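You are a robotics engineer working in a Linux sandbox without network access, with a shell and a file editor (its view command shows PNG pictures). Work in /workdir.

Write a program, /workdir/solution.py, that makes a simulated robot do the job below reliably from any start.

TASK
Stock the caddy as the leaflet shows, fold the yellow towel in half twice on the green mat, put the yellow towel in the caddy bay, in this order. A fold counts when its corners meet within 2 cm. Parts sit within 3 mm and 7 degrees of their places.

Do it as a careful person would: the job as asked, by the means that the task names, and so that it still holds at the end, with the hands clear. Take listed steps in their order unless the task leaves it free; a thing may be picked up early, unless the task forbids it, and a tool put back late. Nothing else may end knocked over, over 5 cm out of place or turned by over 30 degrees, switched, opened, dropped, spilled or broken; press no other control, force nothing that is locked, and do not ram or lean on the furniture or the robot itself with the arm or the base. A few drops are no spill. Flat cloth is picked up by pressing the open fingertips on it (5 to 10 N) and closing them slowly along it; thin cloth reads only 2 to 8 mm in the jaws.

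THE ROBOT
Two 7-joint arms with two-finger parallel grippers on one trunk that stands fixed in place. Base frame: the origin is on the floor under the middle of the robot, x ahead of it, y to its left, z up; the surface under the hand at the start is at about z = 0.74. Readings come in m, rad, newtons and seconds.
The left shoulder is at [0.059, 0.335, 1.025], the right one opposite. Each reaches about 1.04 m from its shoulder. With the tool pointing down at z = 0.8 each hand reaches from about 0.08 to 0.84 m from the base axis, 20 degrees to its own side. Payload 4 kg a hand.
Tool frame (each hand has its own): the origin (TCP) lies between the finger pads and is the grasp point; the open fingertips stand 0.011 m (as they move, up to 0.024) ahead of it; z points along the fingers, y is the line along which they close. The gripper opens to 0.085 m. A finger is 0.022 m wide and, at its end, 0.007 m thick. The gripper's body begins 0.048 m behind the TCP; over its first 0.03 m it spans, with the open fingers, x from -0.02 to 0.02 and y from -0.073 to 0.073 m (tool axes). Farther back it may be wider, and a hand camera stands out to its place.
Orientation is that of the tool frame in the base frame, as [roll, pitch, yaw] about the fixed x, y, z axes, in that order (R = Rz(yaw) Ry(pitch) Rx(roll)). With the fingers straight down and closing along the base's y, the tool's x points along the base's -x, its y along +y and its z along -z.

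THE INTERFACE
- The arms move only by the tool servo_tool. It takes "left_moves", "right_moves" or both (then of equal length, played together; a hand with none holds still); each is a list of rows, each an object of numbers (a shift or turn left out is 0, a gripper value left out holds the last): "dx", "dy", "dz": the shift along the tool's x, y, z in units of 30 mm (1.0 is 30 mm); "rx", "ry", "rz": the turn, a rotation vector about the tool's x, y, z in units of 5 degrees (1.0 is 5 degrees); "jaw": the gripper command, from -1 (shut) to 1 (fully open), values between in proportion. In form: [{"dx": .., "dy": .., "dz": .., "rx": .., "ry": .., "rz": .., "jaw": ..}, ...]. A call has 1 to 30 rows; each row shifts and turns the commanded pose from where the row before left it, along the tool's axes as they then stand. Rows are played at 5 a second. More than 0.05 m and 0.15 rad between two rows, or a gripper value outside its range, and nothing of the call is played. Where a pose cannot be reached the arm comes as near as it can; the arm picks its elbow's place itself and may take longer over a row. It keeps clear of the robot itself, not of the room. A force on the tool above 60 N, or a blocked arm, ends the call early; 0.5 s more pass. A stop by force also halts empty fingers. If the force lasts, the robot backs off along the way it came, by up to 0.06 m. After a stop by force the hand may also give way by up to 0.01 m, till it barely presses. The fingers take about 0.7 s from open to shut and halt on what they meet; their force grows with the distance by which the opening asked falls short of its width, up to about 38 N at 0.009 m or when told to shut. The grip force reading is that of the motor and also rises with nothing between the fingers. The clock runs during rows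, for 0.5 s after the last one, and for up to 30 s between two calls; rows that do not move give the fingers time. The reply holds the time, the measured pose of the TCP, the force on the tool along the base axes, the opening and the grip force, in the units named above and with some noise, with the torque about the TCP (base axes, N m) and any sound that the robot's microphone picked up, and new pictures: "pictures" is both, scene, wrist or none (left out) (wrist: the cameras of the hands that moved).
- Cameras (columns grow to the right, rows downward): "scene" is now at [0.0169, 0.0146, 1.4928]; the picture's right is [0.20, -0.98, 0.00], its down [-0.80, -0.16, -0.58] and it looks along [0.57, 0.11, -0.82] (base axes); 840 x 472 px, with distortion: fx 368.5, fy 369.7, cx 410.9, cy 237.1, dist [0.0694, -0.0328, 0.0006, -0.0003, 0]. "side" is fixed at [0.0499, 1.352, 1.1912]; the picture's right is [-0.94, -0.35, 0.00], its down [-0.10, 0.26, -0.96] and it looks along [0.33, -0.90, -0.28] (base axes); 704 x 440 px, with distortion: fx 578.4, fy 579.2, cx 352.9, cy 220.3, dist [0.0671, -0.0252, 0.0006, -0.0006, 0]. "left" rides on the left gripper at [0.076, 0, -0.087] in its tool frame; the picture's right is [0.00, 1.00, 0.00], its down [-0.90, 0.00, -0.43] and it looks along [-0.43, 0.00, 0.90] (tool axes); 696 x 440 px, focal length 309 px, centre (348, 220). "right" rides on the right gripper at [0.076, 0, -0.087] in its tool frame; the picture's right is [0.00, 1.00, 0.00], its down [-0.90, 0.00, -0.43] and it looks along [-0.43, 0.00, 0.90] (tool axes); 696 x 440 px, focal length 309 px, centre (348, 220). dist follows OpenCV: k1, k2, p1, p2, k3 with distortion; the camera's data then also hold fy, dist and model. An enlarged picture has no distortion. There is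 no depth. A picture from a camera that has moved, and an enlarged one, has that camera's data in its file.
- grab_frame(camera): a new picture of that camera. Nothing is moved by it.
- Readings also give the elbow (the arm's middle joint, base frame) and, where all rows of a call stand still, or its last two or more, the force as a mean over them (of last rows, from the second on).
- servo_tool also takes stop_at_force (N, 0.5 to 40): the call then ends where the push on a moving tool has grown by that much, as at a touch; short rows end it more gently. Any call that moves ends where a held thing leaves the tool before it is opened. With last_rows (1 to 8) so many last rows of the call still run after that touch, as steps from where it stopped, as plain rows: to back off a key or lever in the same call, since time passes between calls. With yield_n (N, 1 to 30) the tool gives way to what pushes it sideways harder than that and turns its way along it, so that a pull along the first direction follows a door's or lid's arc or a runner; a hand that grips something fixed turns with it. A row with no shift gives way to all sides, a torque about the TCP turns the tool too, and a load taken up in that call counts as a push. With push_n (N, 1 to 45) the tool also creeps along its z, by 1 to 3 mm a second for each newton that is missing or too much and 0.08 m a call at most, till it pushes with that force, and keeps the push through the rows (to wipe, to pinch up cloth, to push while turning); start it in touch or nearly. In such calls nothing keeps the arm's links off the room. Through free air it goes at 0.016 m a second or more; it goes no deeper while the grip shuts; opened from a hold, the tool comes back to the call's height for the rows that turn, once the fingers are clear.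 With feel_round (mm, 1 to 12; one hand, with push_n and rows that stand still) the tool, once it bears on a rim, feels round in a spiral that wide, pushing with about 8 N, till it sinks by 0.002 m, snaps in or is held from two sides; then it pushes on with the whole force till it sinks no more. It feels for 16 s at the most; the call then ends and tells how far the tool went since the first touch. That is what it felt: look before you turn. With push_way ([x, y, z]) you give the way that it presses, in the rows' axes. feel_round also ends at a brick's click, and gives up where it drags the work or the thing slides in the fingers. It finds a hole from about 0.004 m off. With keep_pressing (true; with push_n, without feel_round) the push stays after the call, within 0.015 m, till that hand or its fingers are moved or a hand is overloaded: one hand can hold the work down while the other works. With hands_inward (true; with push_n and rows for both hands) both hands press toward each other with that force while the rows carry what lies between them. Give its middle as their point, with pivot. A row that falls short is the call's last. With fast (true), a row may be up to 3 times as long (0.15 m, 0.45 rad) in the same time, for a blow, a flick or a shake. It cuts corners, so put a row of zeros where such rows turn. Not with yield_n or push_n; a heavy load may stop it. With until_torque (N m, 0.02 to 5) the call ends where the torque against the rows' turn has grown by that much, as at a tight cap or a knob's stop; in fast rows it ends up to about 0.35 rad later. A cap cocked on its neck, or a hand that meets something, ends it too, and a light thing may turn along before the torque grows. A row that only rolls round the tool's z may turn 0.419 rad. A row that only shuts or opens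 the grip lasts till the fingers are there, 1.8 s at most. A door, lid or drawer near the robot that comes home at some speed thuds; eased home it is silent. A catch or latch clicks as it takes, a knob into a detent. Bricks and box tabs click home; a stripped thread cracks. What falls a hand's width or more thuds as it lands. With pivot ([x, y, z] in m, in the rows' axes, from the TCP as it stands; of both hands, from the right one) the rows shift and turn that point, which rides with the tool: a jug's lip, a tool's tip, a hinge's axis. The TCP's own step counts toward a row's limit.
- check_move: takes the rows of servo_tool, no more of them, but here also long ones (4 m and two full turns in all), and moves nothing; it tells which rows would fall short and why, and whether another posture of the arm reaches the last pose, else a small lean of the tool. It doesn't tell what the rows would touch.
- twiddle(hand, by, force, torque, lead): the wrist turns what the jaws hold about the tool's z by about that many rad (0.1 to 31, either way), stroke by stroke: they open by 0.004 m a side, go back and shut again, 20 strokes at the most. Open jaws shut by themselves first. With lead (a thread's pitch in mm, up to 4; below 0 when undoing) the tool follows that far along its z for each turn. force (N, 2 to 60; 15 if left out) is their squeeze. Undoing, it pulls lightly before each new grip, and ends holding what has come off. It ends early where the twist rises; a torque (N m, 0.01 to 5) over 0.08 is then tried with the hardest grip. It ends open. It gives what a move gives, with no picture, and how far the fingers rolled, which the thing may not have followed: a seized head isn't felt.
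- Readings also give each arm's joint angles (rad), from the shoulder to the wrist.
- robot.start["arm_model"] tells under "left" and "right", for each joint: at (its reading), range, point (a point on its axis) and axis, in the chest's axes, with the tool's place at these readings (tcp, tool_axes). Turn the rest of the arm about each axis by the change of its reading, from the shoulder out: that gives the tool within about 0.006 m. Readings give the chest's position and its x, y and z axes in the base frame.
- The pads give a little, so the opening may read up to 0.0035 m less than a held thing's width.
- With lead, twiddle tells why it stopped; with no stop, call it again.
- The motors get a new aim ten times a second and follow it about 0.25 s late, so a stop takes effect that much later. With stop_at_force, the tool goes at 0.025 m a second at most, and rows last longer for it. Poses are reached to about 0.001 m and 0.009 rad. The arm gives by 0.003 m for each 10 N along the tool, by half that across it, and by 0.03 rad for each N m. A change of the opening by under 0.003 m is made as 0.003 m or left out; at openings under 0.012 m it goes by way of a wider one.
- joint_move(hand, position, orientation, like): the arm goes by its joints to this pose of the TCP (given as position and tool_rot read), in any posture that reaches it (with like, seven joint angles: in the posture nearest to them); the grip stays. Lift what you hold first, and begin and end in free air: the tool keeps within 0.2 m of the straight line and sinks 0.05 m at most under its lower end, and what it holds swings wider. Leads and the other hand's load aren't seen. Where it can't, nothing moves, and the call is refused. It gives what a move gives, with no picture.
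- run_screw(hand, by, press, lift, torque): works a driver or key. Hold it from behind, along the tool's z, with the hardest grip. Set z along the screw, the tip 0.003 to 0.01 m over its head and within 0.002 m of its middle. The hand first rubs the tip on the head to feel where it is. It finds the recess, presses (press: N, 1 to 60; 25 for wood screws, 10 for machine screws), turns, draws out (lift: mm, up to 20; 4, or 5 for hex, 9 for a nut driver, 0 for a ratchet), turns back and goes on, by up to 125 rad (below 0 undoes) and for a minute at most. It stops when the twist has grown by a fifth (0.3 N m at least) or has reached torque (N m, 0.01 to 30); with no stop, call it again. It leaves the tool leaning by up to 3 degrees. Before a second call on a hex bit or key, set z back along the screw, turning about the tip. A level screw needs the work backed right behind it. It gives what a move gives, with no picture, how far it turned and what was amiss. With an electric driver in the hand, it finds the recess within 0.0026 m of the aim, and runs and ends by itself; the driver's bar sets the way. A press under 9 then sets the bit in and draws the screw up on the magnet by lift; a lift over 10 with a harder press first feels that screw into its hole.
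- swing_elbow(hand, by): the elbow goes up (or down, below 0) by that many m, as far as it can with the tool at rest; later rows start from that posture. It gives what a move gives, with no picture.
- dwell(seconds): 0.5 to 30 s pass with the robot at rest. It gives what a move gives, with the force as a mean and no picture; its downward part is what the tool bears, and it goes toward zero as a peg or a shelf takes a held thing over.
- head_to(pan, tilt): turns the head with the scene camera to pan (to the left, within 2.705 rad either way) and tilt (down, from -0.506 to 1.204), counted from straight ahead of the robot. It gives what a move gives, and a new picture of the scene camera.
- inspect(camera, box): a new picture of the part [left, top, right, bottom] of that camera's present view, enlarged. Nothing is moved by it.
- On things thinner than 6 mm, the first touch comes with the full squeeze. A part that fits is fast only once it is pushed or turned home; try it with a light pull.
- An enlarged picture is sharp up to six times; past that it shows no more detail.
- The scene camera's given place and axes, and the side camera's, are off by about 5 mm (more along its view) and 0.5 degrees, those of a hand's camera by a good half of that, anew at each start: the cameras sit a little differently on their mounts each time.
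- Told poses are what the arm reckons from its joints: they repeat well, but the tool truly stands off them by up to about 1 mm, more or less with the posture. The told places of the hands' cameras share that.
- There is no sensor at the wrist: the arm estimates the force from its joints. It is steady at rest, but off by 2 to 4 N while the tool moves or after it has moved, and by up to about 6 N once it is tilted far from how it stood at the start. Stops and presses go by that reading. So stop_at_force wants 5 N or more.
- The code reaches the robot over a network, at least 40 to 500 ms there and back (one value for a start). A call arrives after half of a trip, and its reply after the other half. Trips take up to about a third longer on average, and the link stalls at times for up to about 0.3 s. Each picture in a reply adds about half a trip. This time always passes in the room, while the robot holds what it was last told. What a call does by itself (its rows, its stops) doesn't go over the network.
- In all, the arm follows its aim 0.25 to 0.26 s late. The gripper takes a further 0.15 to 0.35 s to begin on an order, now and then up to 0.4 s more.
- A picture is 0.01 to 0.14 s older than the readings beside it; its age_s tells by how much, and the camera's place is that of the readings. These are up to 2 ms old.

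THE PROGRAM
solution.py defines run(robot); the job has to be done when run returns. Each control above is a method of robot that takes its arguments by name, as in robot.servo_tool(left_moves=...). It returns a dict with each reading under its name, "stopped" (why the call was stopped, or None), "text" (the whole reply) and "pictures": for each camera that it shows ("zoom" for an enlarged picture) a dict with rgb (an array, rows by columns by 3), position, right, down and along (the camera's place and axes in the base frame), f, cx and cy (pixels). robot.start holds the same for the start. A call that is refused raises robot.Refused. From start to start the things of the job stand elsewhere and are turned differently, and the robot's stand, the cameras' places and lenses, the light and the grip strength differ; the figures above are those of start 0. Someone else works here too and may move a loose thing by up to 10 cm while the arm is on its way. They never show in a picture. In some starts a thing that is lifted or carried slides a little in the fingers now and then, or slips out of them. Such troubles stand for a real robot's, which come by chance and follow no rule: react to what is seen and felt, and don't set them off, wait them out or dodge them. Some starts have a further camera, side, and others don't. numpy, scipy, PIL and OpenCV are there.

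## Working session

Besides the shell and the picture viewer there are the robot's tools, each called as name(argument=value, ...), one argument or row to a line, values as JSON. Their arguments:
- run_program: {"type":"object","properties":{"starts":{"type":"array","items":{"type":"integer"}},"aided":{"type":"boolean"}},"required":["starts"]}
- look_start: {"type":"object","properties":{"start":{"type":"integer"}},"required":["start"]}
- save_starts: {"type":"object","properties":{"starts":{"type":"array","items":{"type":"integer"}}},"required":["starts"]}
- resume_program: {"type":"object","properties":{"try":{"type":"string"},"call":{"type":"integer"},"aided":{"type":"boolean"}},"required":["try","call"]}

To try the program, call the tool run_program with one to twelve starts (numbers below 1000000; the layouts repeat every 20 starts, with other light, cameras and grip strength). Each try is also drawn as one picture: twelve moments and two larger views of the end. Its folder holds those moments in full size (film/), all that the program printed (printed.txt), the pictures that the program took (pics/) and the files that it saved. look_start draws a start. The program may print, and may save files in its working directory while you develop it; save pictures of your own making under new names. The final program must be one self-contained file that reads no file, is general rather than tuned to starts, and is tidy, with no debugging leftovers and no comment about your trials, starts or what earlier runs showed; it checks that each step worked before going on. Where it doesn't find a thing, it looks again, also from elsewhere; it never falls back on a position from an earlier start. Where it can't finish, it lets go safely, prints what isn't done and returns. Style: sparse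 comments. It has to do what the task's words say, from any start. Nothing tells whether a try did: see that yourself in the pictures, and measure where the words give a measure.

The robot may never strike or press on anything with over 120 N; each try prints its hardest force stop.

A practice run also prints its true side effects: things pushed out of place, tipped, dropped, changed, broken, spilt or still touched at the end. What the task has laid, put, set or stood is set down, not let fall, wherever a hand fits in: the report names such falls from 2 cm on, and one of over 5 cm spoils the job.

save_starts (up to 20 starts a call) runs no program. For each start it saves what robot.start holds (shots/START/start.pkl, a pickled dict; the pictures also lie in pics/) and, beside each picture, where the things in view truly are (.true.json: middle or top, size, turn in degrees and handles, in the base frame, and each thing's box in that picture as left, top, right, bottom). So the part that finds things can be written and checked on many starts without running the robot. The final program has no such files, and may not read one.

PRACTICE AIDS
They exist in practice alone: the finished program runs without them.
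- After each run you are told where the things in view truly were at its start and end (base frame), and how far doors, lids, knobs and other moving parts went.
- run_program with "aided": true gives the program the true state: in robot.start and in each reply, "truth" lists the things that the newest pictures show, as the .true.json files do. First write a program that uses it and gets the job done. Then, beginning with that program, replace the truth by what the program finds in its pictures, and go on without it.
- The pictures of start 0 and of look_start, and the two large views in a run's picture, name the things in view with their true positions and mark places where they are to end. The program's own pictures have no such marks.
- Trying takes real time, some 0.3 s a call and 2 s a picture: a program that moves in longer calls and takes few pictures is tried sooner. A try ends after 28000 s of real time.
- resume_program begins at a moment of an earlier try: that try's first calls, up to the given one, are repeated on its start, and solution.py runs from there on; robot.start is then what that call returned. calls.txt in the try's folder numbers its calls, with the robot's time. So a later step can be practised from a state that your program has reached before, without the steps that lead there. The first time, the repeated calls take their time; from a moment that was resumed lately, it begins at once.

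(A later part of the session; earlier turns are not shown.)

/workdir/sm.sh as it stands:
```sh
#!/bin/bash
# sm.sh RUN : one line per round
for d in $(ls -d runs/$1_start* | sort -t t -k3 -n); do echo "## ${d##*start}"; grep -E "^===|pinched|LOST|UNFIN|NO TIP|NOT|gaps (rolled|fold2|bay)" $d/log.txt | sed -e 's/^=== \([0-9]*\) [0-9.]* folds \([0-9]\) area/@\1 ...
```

```bash
cd /workdir && cat src/shop.py exp/res.py mk.sh; diff src/towel.py src/towel_v060.py.bak | head -300
```

```text
class Unfinished(Exception):
    pass


class Bench(Body):
    """The robot at the table: where things stand, and moves that keep clear of them."""

    def __init__(self, robot):
        super().__init__(robot)
        self.mount = {h: np.zeros(6) for h in HANDS}
        self.caddy = None
        self.loose, self.stocked = [], []

    def look(self, hand):
        return View(self.note(self.robot.grab_frame(camera=hand))["pictures"][hand]).corrected(self.mount[hand])

    def hole(self, i):
        return placed(self.caddy, HOLES[i, :2])

    def posts(self):
        """What stands on the table, as upright cylinders; the strip behind the caddy is left to the leaflet."""
        parts = self.loose + [(LEAFLET[i], self.hole(i)) for i in self.stocked]
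        walls = np.r_[np.linspace((-1, 1), (1, 1), 24), np.linspace((-1, -1), (1, -1), 24), np.linspace((-1, -1), (-1, 1), 18)] * (CADDY_HALF - 0.008)
        return np.array([(*xy, kind.radius, FLOOR + kind.height) for kind, xy in parts] + [(*xy, 0.008, 0.774) for xy in placed(self.caddy, walls)] +
                        [(*placed(self.caddy, (0.27 + 0.27 * (z - TABLE), y)), 0.02, z) for y in np.arange(-0.3, 0.2, 0.02) for z in (0.8, 0.9, 1.005)])

    def route(self, hand, p, R, w, load=None):
        """Waypoints up, across and down to a pose, as low as the things on the table allow; load is the radius and the drop of a held part."""
        posts, ends = self.posts(), ((self.pos(hand), self.rot(hand)), (p, R))
        for z in np.arange(min(q[2] for q, _ in ends), 1.2, 0.015):
            tops = [(q, S) if z <= q[2] else (at(q, z), reaching(hand, at(q, z), *yaw_lean(S))) for q, S in ends]
            line = np.linspace(*(unwound(hand, *top) for top in tops), 24)[1:-1]
            balls = np.concatenate([hand_balls(q[:3], down(q[3], q[4:]), max(w, self.width(hand))) for q in line])
            if gap_to_posts(balls, posts) > 0.015 and (not load or gap_to_posts(np.c_[line[:, :2], line[:, 2] - load[1], np.zeros(len(line))], posts + [0, 0, load[0] + 0.01, 0]) > 0.015):
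                break
        return [tops[0], (*tops[1], None if load else w), (p, R)]

    def fly(self, hand, p, R, w, speed=0.24):
        self.go({hand: self.route(hand, p, R, w)}, speed)
        return norm(self.pos(hand) - p) < 0.004

    def park(self, hand):
        p = at(self.caddy[:2] + (-0.05, 0.42), 1.05) if hand == "left" else np.array([0.42, self.caddy[1] - 0.25, 1.05])
        self.fly(hand, p, reaching(hand, p, outward(hand, p) + np.pi), MAX_OPEN)

    def scene_views(self):
        """Pictures of the table from the head, turned more and more ways."""
        yield View(self.note(self.robot.grab_frame(camera="scene"))["pictures"]["scene"])
        aside = {h: at((0.35, 1.5 * SHOULDER[h][1]), 1.12) for h in HANDS}
        self.go({h: [self.leaning(h, at(self.pos(h), 1.12)), (p, reaching(h, p, outward(h, p) + np.pi))] for h, p in aside.items()})
        for pan in (0.0, -0.5, 0.5):
            yield View(self.note(self.robot.head_to(pan=pan, tilt=0.95))["pictures"]["scene"])

    def find_caddy(self):
        for view in self.scene_views():
            self.caddy, match = caddy_guess(view)
            if match > 0.7:
                return
        raise Unfinished("the caddy was not found")

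    def calibrate(self, hand):
        """Looks at the caddy's empty holes from several sides, which places both the caddy and the hand's camera."""
        self.park(HANDS[hand == "left"])
        for attempt in range(3):
            block, views = at(placed(self.caddy, BLOCK_MIDDLE), BLOCK), []
            for yaw, distance in ((-1.5, 0.13), (0, 0.2), (1.5, 0.13), (-0.7, 0.16), (0.7, 0.16))[:3 + 2 * attempt]:
                self.fly(hand, *eye_pose(hand, block, outward(hand, block) + np.pi + yaw, distance), MAX_OPEN)
                views.append(self.look(hand))
            fit = mount_error(views, self.caddy)
            if fit:
                self.mount[hand], self.caddy = fit
                return
            self.park(hand)
            self.find_caddy()
        raise Unfinished("the caddy's holes were not found")


class Stocker(Bench):
    """Moves the parts into the caddy with the right hand."""

    def parts_view(self):
        return PartsView(self.look("right"), placed(self.caddy, (0.04, -0.23)), self.width("right"))

    def survey_parts(self):
        wanted = [kind for i, kind in enumerate(LEAFLET) if i not in self.stocked]
        views = []
        for y in (-0.235, -0.17, -0.3):
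            for x in (0.16, 0.02, -0.13):
                self.fly("right", *eye_pose("right", at(placed(self.caddy, (x, y)), 0.8), np.pi / 2, 0.31, 0.0), MAX_OPEN)
                views.append(self.parts_view())
            self.loose = find_parts(views, wanted, placed(self.caddy, (0.03, -0.21)), self.caddy)
            if len(self.loose) == len(wanted):
                break
        plugs = [xy for kind, xy in self.loose if kind is PLUG]
        if len(plugs) == 2:
            self.rack_turn = bearing(plugs[0] - plugs[1])

    def plan_grip(self, i, xy):
        """The hand's orientation at the part and at its hole, such that both are in reach and clear of the other things."""
        kind, posts = LEAFLET[i], self.posts()

        def ways(p, w, lean, yaws):
            for yaw in yaws:
                R = down(yaw, -lean * heading(yaw))
                if abs(roll("right", p, yaw)) < 2.5 and in_reach("right", p, R, 0.02) and in_reach("right", p + 0.06 * UP, R, 0.01):
                    gap = min(gap_to_posts(hand_balls(p - s * R[:, 2], R, w), posts[(posts[:, 3] > 0.78)]) for s in (0, 0.03, 0.06))
                    yield 0.05 * abs(roll("right", p, yaw)) + 100 * max(0, 0.015 - gap), yaw, R

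        # The leaflet shows the plugs' flats along the caddy's sides.
        twist = self.caddy[2] - self.rack_turn if kind is PLUG else 0.0
        yaws, options = np.radians(np.arange(0, 360, 10)), []
        for lean in (0, 0.1, -0.1, 0.2, -0.2, 0.3, -0.3, 0.4, -0.4, 0.5, 0.6):
            if options and min(o[0] for o in options) < abs(lean):
                break
            takes = ways(at(xy, kind.foot + kind.grip), kind.freed + 0.008, lean, yaws)
            puts = list(ways(at(self.hole(i), FLOOR + kind.grip), kind.freed, lean, yaws + twist))
            options += [(a[0] + b[0] + abs(lean) + 0.02 * abs(a[1] - b[1]), a[2], b[2]) for a in takes for b in puts
                        if kind is not PLUG or abs(wrap(6 * (b[1] - a[1] - twist))) < 0.1]
        if not options:
            raise Unfinished("the " + kind.name + " is out of reach")
        return min(options, key=lambda o: o[0])[1:]

    def holds_part(self, kind):
        return abs(self.width("right") - kind.held) < 0.004

    def back_off(self, kind):
        p, R = self.pos("right"), self.rot("right")
        self.move("right", w=kind.freed)
        self.move("right", p - max(0.065, kind.height - kind.grip + 0.045) * R[:, 2], speed=0.1)

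    def take(self, kind, xy, R):
        above = at(xy, kind.foot + kind.height)
        self.fly("right", *eye_pose("right", above, yaw_lean(R)[0], 0.09, 0.07), 0.07)
        views = [self.parts_view()]
        xy, match = pinpoint(views, kind, xy)
        log("   top", kind.name, mm(xy), "%.2f" % match)
        w = kind.freed + 0.008
        self.fly("right", at(xy, kind.foot + kind.grip) - 0.075 * R[:, 2], R, max(w, 0.05), speed=0.15)
        views.append(self.parts_view())
        xy, match = pinpoint(views, kind, xy)
        last = likeness(views[1:], kind, xy[None], 0.0015)[0]
        log("   near", (1000 * xy).round(1), "%.2f %.2f" % (match, last))
        if match < 0.07 or last < 0.03:
            return False
        p = at(xy, kind.foot + kind.grip)
        self.go({"right": [(p - 0.06 * R[:, 2], R, w), (None,), (p,)]}, speed=0.1)
        if norm(self.pos("right") - p) < 0.003:
            self.move("right", w=0.0)
        log("   shut", self.width("right"), self.force("right"), mm(self.pos("right") - p))
        if not self.holds_part(kind):
            self.back_off(kind)
            return False
        self.move("right", p + 0.035 * UP, speed=0.08)
        return self.holds_part(kind)

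    def sight_hole(self, i):
        """Updates the caddy's pose from the holes that the right hand's camera sees; False if they aren't there."""
        empty = [j for j in range(len(HOLES)) if j not in self.stocked]
        found = find_holes(self.look("right"), self.caddy, empty, 0.008)
        log("   holes", {j: (1000 * (xy - self.hole(j))).round(1).tolist() for j, xy in found.items()})
        if found:
            self.caddy = fitted(self.caddy, found)
        return bool(found)

    def put(self, i, R):
        kind = LEAFLET[i]
        self.go({"right": self.route("right", at(self.hole(i), BLOCK + 0.018 + kind.grip), R, kind.held, (kind.radius, kind.grip))}, speed=0.15)
        if not self.holds_part(kind):
            return False
        self.sight_hole(i)
        seated = lambda: self.pos("right")[2] - kind.grip < FLOOR + 0.013
        for _ in range(3):
            self.move("right", at(self.hole(i), BLOCK + 0.014 + kind.grip), R, speed=0.05)
            self.move("right", at(self.hole(i), FLOOR - 0.002 + kind.grip), speed=0.025, stop_at_force=7)
            log("   in", mm(self.pos("right") - at(self.hole(i), FLOOR + kind.grip)), self.force("right"), self.width("right"))
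            if not self.holds_part(kind):
                return False
            if not seated():
                self.play({"right": [{"jaw": -1}] * 3}, push_n=8, feel_round=5, push_way=(R.T @ -UP).tolist())
                log("   felt", mm(self.pos("right") - at(self.hole(i), FLOOR + kind.grip)))
            if seated():
                self.back_off(kind)
                return True
            self.move("right", self.pos("right") + 0.015 * UP, speed=0.05)
            self.sight_hole(i)
        raise Unfinished("the " + kind.name + " would not go into its hole")

    def stands_in_hole(self, i):
        """Looks whether the part is in its hole, and takes the caddy's place from it."""
        kind = copy.copy(LEAFLET[i])
        kind.foot = FLOOR
        view = self.parts_view()
        xy, match = pinpoint([view], kind, self.hole(i))
        log("   stands", (1000 * (xy - self.hole(i))).round(1), "%.2f" % match)
        return match > 0.03

    def stock_part(self, i):
        kind = LEAFLET[i]
        for _ in range(5):
            places = [j for j, (k, _) in enumerate(self.loose) if k is kind]
            if places:
                xy = self.loose.pop(places[0])[1]
                take, put = self.plan_grip(i, xy)
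                self.loose.append((kind, xy))
                log("==", i, kind.name, self.state["clock"], [np.degrees([yaw_lean(R)[0], norm(yaw_lean(R)[1])]).round().tolist() for R in (take, put)])
                taken = self.take(kind, xy, take)
                if taken:
                    self.loose.pop()
                if taken and self.put(i, put) and self.stands_in_hole(i):
                    self.stocked.append(i)
                    return
            self.survey_parts()
        raise Unfinished("the " + kind.name + " is not in the caddy")

    def stock(self):
        self.rack_turn = np.pi / 2
        self.survey_parts()
        log("loose", [(k.name[:4], mm(xy)) for k, xy in self.loose])
        for i in range(len(LEAFLET)):
            self.stock_part(i)


def resumed(robot):
    b = Folder(robot)
    m, c, mat = CAL
    b.mount, b.caddy, b.mat = {h: np.array(x) for h, x in zip(HANDS, m)}, np.array(c), np.array(mat)
    b.stocked = list(range(8))
    b.dice, b.let_go_at, b.round = np.random.default_rng(0), [], 0
    for h in HANDS:
        if b.width(h) < 0.012:
            b.jaw[h] = -1.0
    return b


def C(b):
    return np.array(towel(b)["own_corners"])


def side_zoom(b, name, p, half=0.13):
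    if not hasattr(b, "side"):
        b.side = View(b.robot.grab_frame(camera="side")["pictures"]["side"])
    px = b.side.project(p)
    k = half * b.side.K[0, 0] / norm(p - b.side.pos)
    zoom(b, "side", name, [int(px[0] - k), int(px[1] - 0.62 * k), int(px[0] + k), int(px[1] + 0.62 * k)])
#!/bin/bash
cat "$@" > /workdir/solution.py
python3 -m py_compile /workdir/solution.py
6d5
< BITE = 0.042
7a7
> PINCH = 0.045
61,69c61,62
< def foot(cloth, grip, tip_xy):
<     """Where the first fingertip goes for a grip at this tip of the outline."""
<     if grip.tilt:
<         return cloth.edge_before(tip_xy + 0.014 * grip.inward, grip.closing) - 0.005 * grip.closing
<     return cloth.foothold(tip_xy, grip.closing, grip.w) - grip.w / 2 * grip.closing
< 
< 
< def tip_grips(cloth, i, closing, slack, on_top, hand, posts, swing=0.0):
<     """Ways to pinch point i of the outline, closing up to slack off this direction."""
---
> def pleat_grips(cloth, spot, closing, slack, hand, posts, swing):
>     """Ways to pinch the top layer as near to spot as may be, closing up to slack off this direction."""
71,76c64,69
<     for off in np.radians(np.arange(-90, 91, 15)):
<         grip = Grip(None, heading(bearing(closing) + off), BITE, 0.0 if on_top else 0.06)
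<         if abs(off) < slack and grip.closing @ cloth.inward(i) > 0.3:
<             grip.tip, grip.inward = cloth.rim[i], cloth.inward(i)
<             grip.xy = foot(cloth, grip, grip.tip)
<             found += grip.ways(hand, posts, swing, 0.5 * abs(off), 0.4 if on_top else 1.0)
---
>     for off in np.radians(np.arange(-75, 91, 15)):
>         if abs(off) < slack:
>             way = heading(bearing(closing) + off)
>             middle = cloth.foothold(spot, way, PINCH)
>             cost = 0.5 * abs(off) + 20 * max(0, norm(middle - spot) - 0.012)
>             found += Grip(middle - PINCH / 2 * way, way, PINCH).ways(hand, posts, swing, cost, 0.4)
170,171c163
<             slide = bool(grip.tilt) * np.sign(poses[h][1][:2, 1] @ grip.closing) * (widths[0] - widths[1]) / 2 / 0.03
<             rows[h] = [{"jaw": self.jaw[h]}] * 4 + [{"dy": slide, "jaw": 2 * w / MAX_OPEN - 1} for w in widths[1:]]
---
>             rows[h] = [{"jaw": self.jaw[h]}] * 4 + [{"jaw": 2 * w / MAX_OPEN - 1} for w in widths[1:]]
186,190c178
<     def pinch(self, grips):
<         self.gather(grips)
<         self.nip(grips)
< 
<     def pinch_tips(self, grips):
---
>     def pinch_pleats(self, grips):
193,195c181,184
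<             close = self.close_look(h, grip.tip, 0.1)
<             found = [xy for xy in (close.farthest(-grip.inward, grip.tip, reach) for reach in (0.02, 0.05)) if xy is not None]
<             if not found:
---
>             middle = grip.xy + grip.w / 2 * grip.closing
>             close = self.close_look(h, middle, 0.1)
>             shift = close.foothold(middle, grip.closing, grip.w) - middle if close.found else X
>             if norm(shift) > 0.025:
197c186
<                 self.let_go_at.append(grip.tip)
---
>                 self.let_go_at.append(middle)
199,200c188,205
<             grip.xy = foot(close, grip, found[0])
<         self.pinch(grips)
---
>             grip.xy = grip.xy + shift
>         aims(self, grips)
>         self.gather(grips)
>         self.nip(grips)
> 
>     def open_pleats(self, hands, way, pull):
>         """Opens the fingers while they press on the cloth, which draws the ridge flat, and pulls the cloth on along way."""
>         self.go({h: [(None, None, 0.01)] for h in hands})
>         rows = {}
>         for h in hands:
>             slide = lambda d: dict(zip(("dx", "dy", "dz"), self.rot(h).T @ at(d * way, 0) / 0.03))
>             jaws = 2 * np.linspace(0.01, PINCH + 0.004, 6) / MAX_OPEN - 1
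>             rows[h] = [{"jaw": jaws[0]}] * 4 + [dict(slide(0.004), jaw=jaw) for jaw in jaws[1:]] + [dict(slide(pull / 5), jaw=jaws[-1])] * 5
>         self.play(rows, push_n=8)
>         log("   opened", [round(1000 * (self.fingertips(h)[2] - MAT), 1) for h in hands], [round(self.force(h)[2], 1) for h in hands])
>         self.let_go_at = [self.fingertips(h)[:2] for h in hands]
>         self.go({h: [(self.pos(h) + 0.04 * UP,)] for h in hands}, speed=0.1)
>         self.rise(hands)
214,215c219,220
<     def shake_out(self, cloth, on_top):
<         """Hangs the towel from one outlying point and draws it down across the mat, which leaves a corner at its tail."""
---
>     def shake_out(self, cloth):
>         """Hangs the towel from near one outlying point and draws it down across the mat, which leaves a corner at its tail."""
217c222
<         posts = self.posts()
---
>         posts, way, start = self.posts(), unit((0.6, 0.8)), self.mat - 0.15
219c224,225
<             grips = tip_grips(cloth, i, cloth.inward(i), 1.2, on_top, "left", posts)
---
>             swing = wrap(bearing(-way) - bearing(cloth.inward(i)))
>             grips = pleat_grips(cloth, cloth.rim[i] + 0.04 * cloth.inward(i), left_of(cloth.inward(i)), 1.2, "left", posts, swing)
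225,229c231,234
<         drawing("it%02d" % self.round, self.view, cloth, [grip.tip])
<         self.pinch_tips({"left": grip})
<         way, start = unit((0.6, 0.8)), self.mat - 0.15
<         stops = ((start, 0.46), (start, 0.42), (start + 0.36 * way, 0.07), (start + 0.42 * way, 0.01))
<         path = [posture("left", xy, height, bearing(way) + np.pi / 2, posts) for xy, height in stops]
---
>         drawing("it%02d" % self.round, self.view, cloth, [grip.xy + grip.w / 2 * grip.closing])
>         self.pinch_pleats({"left": grip})
>         stops = ((start, 0.44), (start, 0.40), (start + 0.34 * way, 0.07), (start + 0.40 * way, 0.01))
>         path = [posture("left", xy, height, grip.yaw + swing, posts) for xy, height in stops]
232c237
<         self.let_go({"left": way}, 0.03, 0.02)
---
>         self.open_pleats(["left"], way, 0.02)
248c253
<         best = (0.1, None, False)
---
>         best, n = (0.1, None, None, False), len(cloth.rim)
252c257,261
<             for ends in ((i, j), (j, i)):
---
>             spots = {}
>             for k, step in ((i, 1), (j, -1)):
>                 along = unit(cloth.rim[(k + 32 * step) % n] - cloth.rim[(k + 6 * step) % n])
>                 spots[k] = cloth.rim[(k + 10 * step) % n] + 0.041 * step * left_of(along), step * left_of(along)
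>             for ends, way in (((i, j), -X), ((j, i), X)):
255,256c264
<                     layered = [cloth.area < 0.6 * AREA and like.get(k, 0) > 0.2 and min(norm(cloth.rim[e] - cloth.rim[k]) for e in cloth.legs(k)) > 0.12 for k in ends]
<                     grips, cost = best_pair(*(tip_grips(cloth, k, left_of(cloth.rim[j] - cloth.rim[i]), 1.6, top, h, posts, swing) for h, k, top in zip(HANDS, ends, layered)))
---
>                     grips, cost = best_pair(*(pleat_grips(cloth, *spots[k], 1.6, h, posts, swing) for h, k in zip(HANDS, ends)))
258,259c266,267
<                         best = score - 0.04 * cost - 0.005 * abs(swing), grips, clean
<         log("   best %.3f" % best[0], best[2])
---
>                         best = score - 0.04 * cost - 0.005 * abs(swing), grips, way, clean
>         log("   best %.3f" % best[0], best[2:], best[1] and [(round(g.cost, 2), g.side) for g in best[1].values()])
262,268c270,277
<     def lay_out(self, bar, way=X, length=None):
<         """Lays whatever hangs from the hands down along way."""
<         start = np.array([max(self.mat[0] - 0.23, 0.28) + 0.345 * (way[0] < 0), self.mat[1] - 0.015])
<         bar.go((bar.middle, 0.36), length=length, strict=False)
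<         bar.go((start, 0.36), angle=np.pi / 2, strict=False)
<         bar.go((start, 0.32), (start + 0.26 * way, 0.07), (start + 0.32 * way, 0.02), (start + 0.335 * way, 0.006), strict=False)
<         self.let_go({h: way for h in HANDS}, 0.016, 0.03)
---
>     def lay_out(self, bar, way, length=None):
>         """Lays whatever hangs from the hands down along way; a short step back at the end keeps the gripped edge from tucking under."""
>         start = np.array([max(self.mat[0] - 0.19, 0.3) + 0.325 * (way[0] < 0), self.mat[1] - 0.025])
>         bar.go((bar.middle, 0.35), length=length, strict=False)
>         bar.go((start, 0.35), angle=np.pi / 2, strict=False)
>         bar.go((start, 0.29), (start + 0.225 * way, 0.08), (start + 0.275 * way, 0.035), strict=False)
>         bar.go((start + 0.275 * way, 0.024), (start + 0.255 * way, 0.004), speed=0.05, strict=False)
>         self.open_pleats(HANDS, way, 0.025)
271c280
<         self.pinch_tips(grips)
---
>         self.pinch_pleats(grips)
273,288c282,289
<         bar.go((bar.middle, 0.16), (bar.middle, 0.36), length=bar.length - 0.004, speed=0.15)
<         if not taut:
<             bar.go((np.array([max(self.mat[0] - 0.19, 0.3), self.mat[1]]), 0.37), angle=np.pi / 2, speed=0.15)
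<             bar.go((bar.middle, 0.37), length=0.44, stop_at_force=5)
<             log("   taut", mm(bar.length))
<         self.lay_out(bar, way, bar.length - 0.006 * (not taut))
< 
<     def iron(self, grips, lift=0.0006, force=8):
<         """One fingertip holds the cloth while the other strokes outward over the rim, which turns over whatever is folded in there."""
<         starts = {h: [g.heeled(0.012, z, -lift) for z in (0.05, 0.004)] for h, g in grips.items()}
<         self.go({h: [self.leaning(h, at(self.pos(h), max(self.pos(h)[2], high[0][2]))), (*high, 0.012)] for h, (high, low) in starts.items()})
<         self.go({h: [low] for h, (high, low) in starts.items()}, speed=0.08)
<         paths = {h: [(*g.heeled(w, 0.004, -lift), w) for w in np.r_[[0.012] * 3, np.linspace(0.012, g.w, 9)]] + [(None,)] * 2 for h, g in grips.items()}
<         self.go(paths, push_n=force)
<         log("   ironed", [(round(1000 * (self.pos(h)[2] - tip(g.w) - MAT), 1), round(self.force(h)[2], 1), g.side) for h, g in grips.items()])
<         self.go({h: [(self.pos(h) + 0.04 * UP,)] for h in grips}, speed=0.1)
---
>         try:
>             bar.go((bar.middle, 0.16), (bar.middle, 0.36), length=bar.length - 0.004, speed=0.15)
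>             if not taut:
>                 bar.go((np.array([max(self.mat[0] - 0.19, 0.3), self.mat[1]]), 0.37), angle=np.pi / 2, speed=0.15)
>                 bar.go((bar.middle, 0.37), length=0.44, stop_at_force=5)
>                 log("   taut", mm(bar.length))
>         finally:
>             self.lay_out(bar, way, bar.length - 0.006 * (not taut))
292,295c293,298
<         if any(map(self.holds_cloth, HANDS)):
<             held = [h for h in HANDS if self.jaw[h] < -0.99]
<             if len(held) == 2:
<                 return self.lay_out(Bar(self))
---
>         if any(map(self.holds_cloth, HANDS)) and max(self.jaw.values()) < -0.99:
>             bar = Bar(self)
>             near = np.array([max(self.mat[0] - 0.17, 0.3), self.mat[1] - 0.025])
>             bar.go((bar.middle, 0.3), strict=False)
>             bar.go((near, 0.3), (near + 0.3 * X, 0.02), angle=np.pi / 2, strict=False)
>             self.let_go({h: X for h in HANDS}, 0.02, 0.03)
342c345,346
<         self.pinch(grips)
---
>         self.gather(grips)
>         self.nip(grips)
370c374
<         end = np.array([max(self.mat[0] - 0.16, 0.4), self.mat[1] - 0.06])
---
>         end = np.array([max(self.mat[0] - 0.15, 0.38) + drop, self.mat[1] - 0.07])
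372c376
<         bar.go((end + (drop + 0.04) * X, drop + 0.03), angle=np.pi / 2, speed=0.1)
---
>         bar.go((end - (drop + 0.04) * X, drop + 0.03), angle=np.pi / 2, speed=0.1)
374,376c378,380
<         bar.lay(end, -X, drop, 0.04, 0.011)
<         self.let_go({h: -X for h in HANDS}, 0.02, 0.0)
<         gaps(self, "fold2", -X, Y, True)
---
>         bar.lay(end, X, drop, 0.04, 0.011)
>         self.let_go({h: X for h in HANDS}, 0.02, 0.0)
>         gaps(self, "fold2", X, Y, True)
450c454
<                 if share > 0.94 and short.max() < 0.017 and stray < 0.015:
---
>                 if share > 0.95 and short.max() < 0.011 and stray < 0.013:
456,457c460,461
<                 done, folds = folds, 0
<                 grips, taut = self.choose_pair(cloth) if self.let_go_at else (None, False)
---
>                 folds = 0
>                 grips, way, taut = self.choose_pair(cloth) if self.let_go_at else (None, None, False)
459,460c463,464
<                     drawing("it%02d" % self.round, self.view, cloth, [g.tip for g in grips.values()])
<                     self.spread(grips, taut)
---
>                     drawing("it%02d" % self.round, self.view, cloth, [g.xy + g.w / 2 * g.closing for g in grips.values()])
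>                     self.spread(grips, way, taut)
462c466
<                     self.shake_out(cloth, done > 0 or self.round and self.dice.random() < 0.4)
---
>                     self.shake_out(cloth)
```

```bash
cd /workdir && ./sm.sh 055 150 | head -120; ls runs/064_start6 runs/064_start6/pics | head -40
```

```text
## 0
0 f0 0.26 [143,217] [46,31,18,3] 28  [2.3] 
1 f0 0.59 [257,320] [39,17,21,2] 47  [2.3,0.0] 
2 f0 0.62 [263,310] [49,20,11,2] 27  [2.3] 
3 f0 0.43 [175,315] [16,89,19,14] 57  [2.3,8.4] 
4 f0 0.85 [274,334] [2,10,4,44] 27  [3.2,2.3] 
5 f0 0.94 [294,331] [22,9,7,2] 28  [0.0,2.3] 
6 f0 0.91 [286,324] [24,2,8,3] 24  [2.3,2.] 
7 f0 0.98 [298,345] [1,24,7,6] 27 NO TIP 
8 f0 0.98 [299,344] [1,25,10,7] 27 NO TIP 
9 f0 0.98 [298,345] [1,24,9,6] 27  [2.3,2.9] 
10 f0 0.98 [300,332] [24,9,3,1] 27  [2.,2.3] UNFINISHED the towel is not folded 
## 1
0 f0 0.26 [151,220] [31,23,24,35] 27  [3.6] 
1 f0 0.28 [133,253] [3,39,19,2] 26  [3.2,2.] 
2 f0 0.40 [171,309] [51,4,51,0] 30  [2.4,2.4] 
3 f0 0.51 [213,409] [10,3,8,12] 19  [3.6,1.6] 
4 f0 0.98 [301,327] [4,8,3,1] 9  [2.4,2.4]  rolled [((1,0),[-18,23,9]),((2,3),[8,3,16])] 
5 f1 0.52 [157,329] [10,9,1,1] 14  [4.,2.4]  fold2 max 14 [(3,[0,0,1]),(2,[-6,4,3]),(1,[-4,-9,4]),(0,[-3,-2,15])] 
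6 f2 0.27 [160,170] [8,7,9,4] 7  [0.0104,2.8]  bay [((0,3),[22,0,0]),((2,1),[-18,-5,17])] 
## 2
0 f0 0.20 [144,197] [7,1,33,13] 26  [2.4] 
1 f0 0.41 [160,362] [19,1,16,19] 17  [1.6] 
2 f0 0.49 [180,414] [9,2,110,4] 55  [2.4,2.4] 
3 f0 1.01 [306,330] [15,6,5,4] 19  [2.4,1.9] 
4 f0 1.01 [301,325] [3,5,3,3] 5  [2.4,1.9]  rolled [((1,2),[6,9,14]),((3,0),[-8,-10,1])] 
5 f1 0.53 [170,310] [9,7,0,1] 7  [3.5,2.4]  fold2 max 34 [(0,[0,0,1]),(1,[6,1,2]),(3,[30,-16,3]),(2,[9,-3,21])] 
6 f2 0.27 [161,170] [6,10,5,4] 7  [3.5,2.9]  bay max 34 [(0,[0,0,3]),(1,[3,-10,6]),(3,[32,-11,6]),(2,[13,-4,24])] 
## 3
0 f0 0.28 [185,194] [72,6,10,9] 29  [3.2] 
1 f0 0.35 [164,265] [13,26,24,13] 17  [3.6] 
2 f0 0.39 [177,287] [44,16,33,6] 18  [4.,0.8] 
3 f0 0.54 [255,276] [43,14,51,2] 28  [1.9,2.4] 
4 f0 0.96 [298,328] [4,9,2,3] 11  [1.9,1.9]  rolled [((1,2),[10,8,10]),((0,3),[11,13,15])] 
5 f1 0.53 [169,305] [13,5,2,1] 9  [3.2,1.9]  fold2 max 31 [(0,[0,0,1]),(3,[18,5,1]),(1,[25,19,3]),(2,[11,10,11])] 
6 f2 0.28 [161,179] [7,6,10,16] 11  [4.,2.9]  bay max 51 [(1,[0,0,3]),(3,[33,-22,3]),(0,[-18,-26,4]),(2,[-3,1,10])] 
## 4
0 f0 0.22 [129,195] [19,3,42,18] 19  [6.5] 
1 f0 0.33 [175,262] [5,20,16,23] 15  [1.7,2.7] 
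2 f0 0.80 [270,297] [5,10,6,9] 14  [1.7,1.7] 
3 f0 0.93 [299,315] [2,13,4,3] 9  [4.4,6.5] 
4 f0 0.91 [301,311] [9,7,9,3] 14  [2.7,0.0] 
5 f0 0.91 [295,312] [2,16,6,8] 12  [2.7,1.4] 
6 f0 0.88 [300,304] [6,4,3,10] 24  [8.8,0.3] 
7 f0 0.89 [293,307] [6,11,9,14] 15  [2.7,0.0] 
8 f0 0.87 [298,303] [6,5,9,14] 9  [2.,2.4] 
9 f0 0.85 [285,298] [6,13,8,7] 12  [0.0,2.] 
10 f0 0.84 [282,300] [7,13,1,8] 13  [2.7,2.4] UNFINISHED the towel is not folded 
## 5
0 f0 0.27 [148,226] [17,4,34,22] 23  [4.3] 
1 f0 0.37 [164,264] [51,4,43,3] 27  [2.9,2.9] 
2 f0 0.53 [270,270] [19,6,10,16] 22  [0.9,2.3] 
3 f0 0.35 [139,353] [86,5,1,6] 37  [1.7] 
4 f0 0.43 [173,392] [23,104,12,6] 28  [2.9,2.3] 
5 f0 0.87 [294,320] [14,17,19,0] 46  [2.9,2.] 
6 f0 1.01 [301,329] [1,10,3,11] 7  [2.3,2.3]  rolled [((0,3),[19,-14,19]),((1,2),[-8,-16,0])] 
7 f1 0.53 [168,306] [5,8,3,1] 8  [3.5,2.]  fold2 max 33 [(2,[0,0,1]),(1,[11,-13,3]),(0,[-7,7,5]),(3,[8,-7,31])] 
8 f2 0.27 [160,167] [11,3,15,0] 11  [3.5,2.3]  bay max 41 [(1,[0,0,5]),(2,[-4,17,5]),(0,[3,11,12]),(3,[17,1,37])] 
## 6
0 f0 0.25 [154,194] [19,10,13,15] 12  [8.] 
1 f0 0.54 [208,366] [11,27,3,28] 44  [4.,2.] 
2 f0 1.04 [303,330] [4,7,11,9] 9  [2.8,2.4]  rolled [((1,2),[7,6,2]),((0,3),[3,4,9])] 
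3 f1 0.54 [172,308] [11,8,2,3] 8  [4.4,2.4]  fold2 max 13 [(3,[0,0,1]),(0,[-7,4,4]),(1,[-11,4,6]),(2,[-9,6,9])] 
4 f2 0.27 [156,171] [7,5,8,5] 6  [4.4,3.6]  bay max 49 [(3,[0,0,3]),(0,[-41,13,8]),(1,[-48,8,10]),(2,[-33,17,11])] 
## 7
0 f0 0.30 [163,232] [44,29,15,14] 29  [2.3] 
1 f0 0.52 [167,404] [10,11,83,30] 33  [2.3,2.3] 
2 f0 0.69 [261,315] [14,83,10,5] 41  [2.3,2.3] 
3 f0 0.95 [302,323] [15,5,1,3] 20  [4.4,0.0] 
4 f0 0.96 [301,321] [15,7,8,1] 12  [2.3,2.3]  rolled [((0,3),[17,-5,7]),((1,2),[3,-6,0])] 
5 f1 0.53 [171,303] [7,11,1,1] 8  [4.4,2.3]  fold2 max 18 [(1,[0,0,1]),(2,[7,1,1]),(0,[-7,3,5]),(3,[3,-10,13])] 
6 f2 0.28 [156,171] [5,4,4,3] 3  [8.7,3.2]  bay max 29 [(1,[0,0,3]),(2,[14,2,3]),(0,[-4,3,10]),(3,[23,-4,17])] 
## 8
0 f0 0.26 [144,231] [20,1,51,13] 25  [3.6] 
1 f0 0.31 [155,254] [21,35,35,13] 23  [3.9] 
2 f0 0.37 [152,365] [14,69,15,2] 32  [3.3] 
3 f0 0.36 [157,357] [9,62,21,2] 25  [4.5,2.7] 
4 f0 0.73 [262,329] [11,5,19,1] 25  [3.9,1.5] 
5 f0 0.83 [274,331] [2,7,7,2] 5  [2.7,2.1] 
6 f0 0.86 [271,328] [13,5,3,4] 9  [2.4,2.4] 
7 f0 0.95 [290,329] [10,6,2,0] 17  [0.0,2.4] 
8 f0 0.90 [276,325] [13,1,4,1] 14  [4.5,2.7] 
9 f0 0.93 [288,327] [9,5,1,1] 13  [0.0,2.7] 
10 f0 0.91 [274,328] [10,2,1,5] 12  [3.3,2.7] UNFINISHED the towel is not folded 
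## 9
0 f0 0.28 [149,240] [29,8,48,19] 23  [2.9] 
1 f0 0.34 [140,313] [8,45,6,46] 27  [3.9,3.9] 
2 f0 0.32 [144,331] [6,3,9,1] 13  [3.6,9.9] 
3 f0 0.36 [146,337] [1,8,4,10] 41  [3.1,2.9] 
4 f0 0.32 [151,322] [4,7,1,7] 16  [2.3,2.1] 
5 f0 0.63 [244,308] [44,1,1,4] 31  [9.9,3.1] 
6 f0 1.00 [298,326] [6,7,18,4] 12  [2.3,2.1] 
7 f0 0.99 [298,328] [4,7,13,5] 9  [2.3,2.3]  rolled [((0,1),[8,-5,11]),((3,2),[12,-4,3])] 
8 f1 0.53 [156,332] [7,8,1,2] 5  [2.3,2.3] 
9 f1 0.46 [159,297] [14,10,2,2] 11  [3.6,3.9]  fold2 max 46 [(0,[0,0,4]),(2,[27,-24,7]),(1,[40,20,10]),(3,[2,15,10])] 
10 f2 0.26 [158,173] [10,4,9,12] 8  [8.8,2.1]  bay [((1,2),[-46,-37,10]),((3,0),[-58,-55,11])] 
## 10
0 f0 0.23 [140,208] [10,29,25,33] 24  [2.9] 
1 f0 0.50 [201,362] [2,0,182,8] 58  [5.9,1.6] 
2 f0 0.87 [299,301] [28,8,2,2] 18  [2.3,2.3] 
3 f0 1.01 [301,331] [2,7,10,10] 20  [1.3,2.3] 
4 f0 1.03 [304,330] [5,5,9,4] 10  [2.3,2.3]  rolled [((3,0),[8,4,2]),((2,1),[12,10,15])] 
5 f1 0.54 [170,308] [8,6,1,2] 6  [4.,2.9]  fold2 max 16 [(1,[0,0,1]),(3,[-15,5,2]),(2,[-8,6,3]),(0,[-13,2,5])] 
6 f2 0.28 [158,174] [6,6,4,1] 4  [4.9,4.3]  bay max 17 [(1,[0,0,3]),(2,[-11,6,6]),(3,[-16,3,6]),(0,[-10,8,8])] 
## 11
0 f0 0.27 [149,235] [54,50,27,16] 36  [3.5] 
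1 f0 0.41 [178,299] [25,18,126,9] 51  [2.9] 
2 f0 0.50 [216,355] [16,4,289,1] 63  [9.3,2.3] 
3 f0 0.77 [242,331] [9,3,3,1] 29  [3.5,2.9] 
4 f0 0.90 [270,335] [1,7,2,1] 5  [8.1,2.3] 
5 f0 0.89 [266,333] [2,1,4,7] 17  [3.2,2.3] LOST False [0.0,2.3] 
6 f0 0.28 [130,325] [33,21,0,7] 23  [2.9,2.3] 
7 f0 0.49 [288,307] [26,8,7,18] 29  [3.2,2.9] 
8 f0 0.96 [297,328] [6,13,10,1] 25  [2.,2.3] 
9 f0 1.03 [303,331] [2,8,3,7] 14  [2.3,2.3]  rolled [((3,0),[8,2,12]),((2,1),[6,7,4])] 
10 f1 0.53 [170,305] [6,7,1,2] 5  [4.1,7.5]  fold2 max 32 [(1,[0,0,3]),(2,[-28,12,7]),(3,[-25,15,11]),(0,[-22,11,23])] UNFINISHED the towel is not fol
runs/064_start6:
c00.jpg
calls.txt
film
film.png
it00.jpg
it01.jpg
it02.jpg
it03.jpg
it04.jpg
log.txt
pics
printed.txt
solution.py

runs/064_start6/pics:
099_left.json
099_left.png
101_left.json
101_left.png
109_left.json
109_left.png
118_left.json
118_left.png
126_left.json
126_left.png
134_left.json
134_left.png
142_left.json
142_left.png
143_zoom.json
143_zoom.png
144_zoom.json
144_zoom.png
145_zoom.json
145_zoom.png
146_zoom.json
146_zoom.png
```

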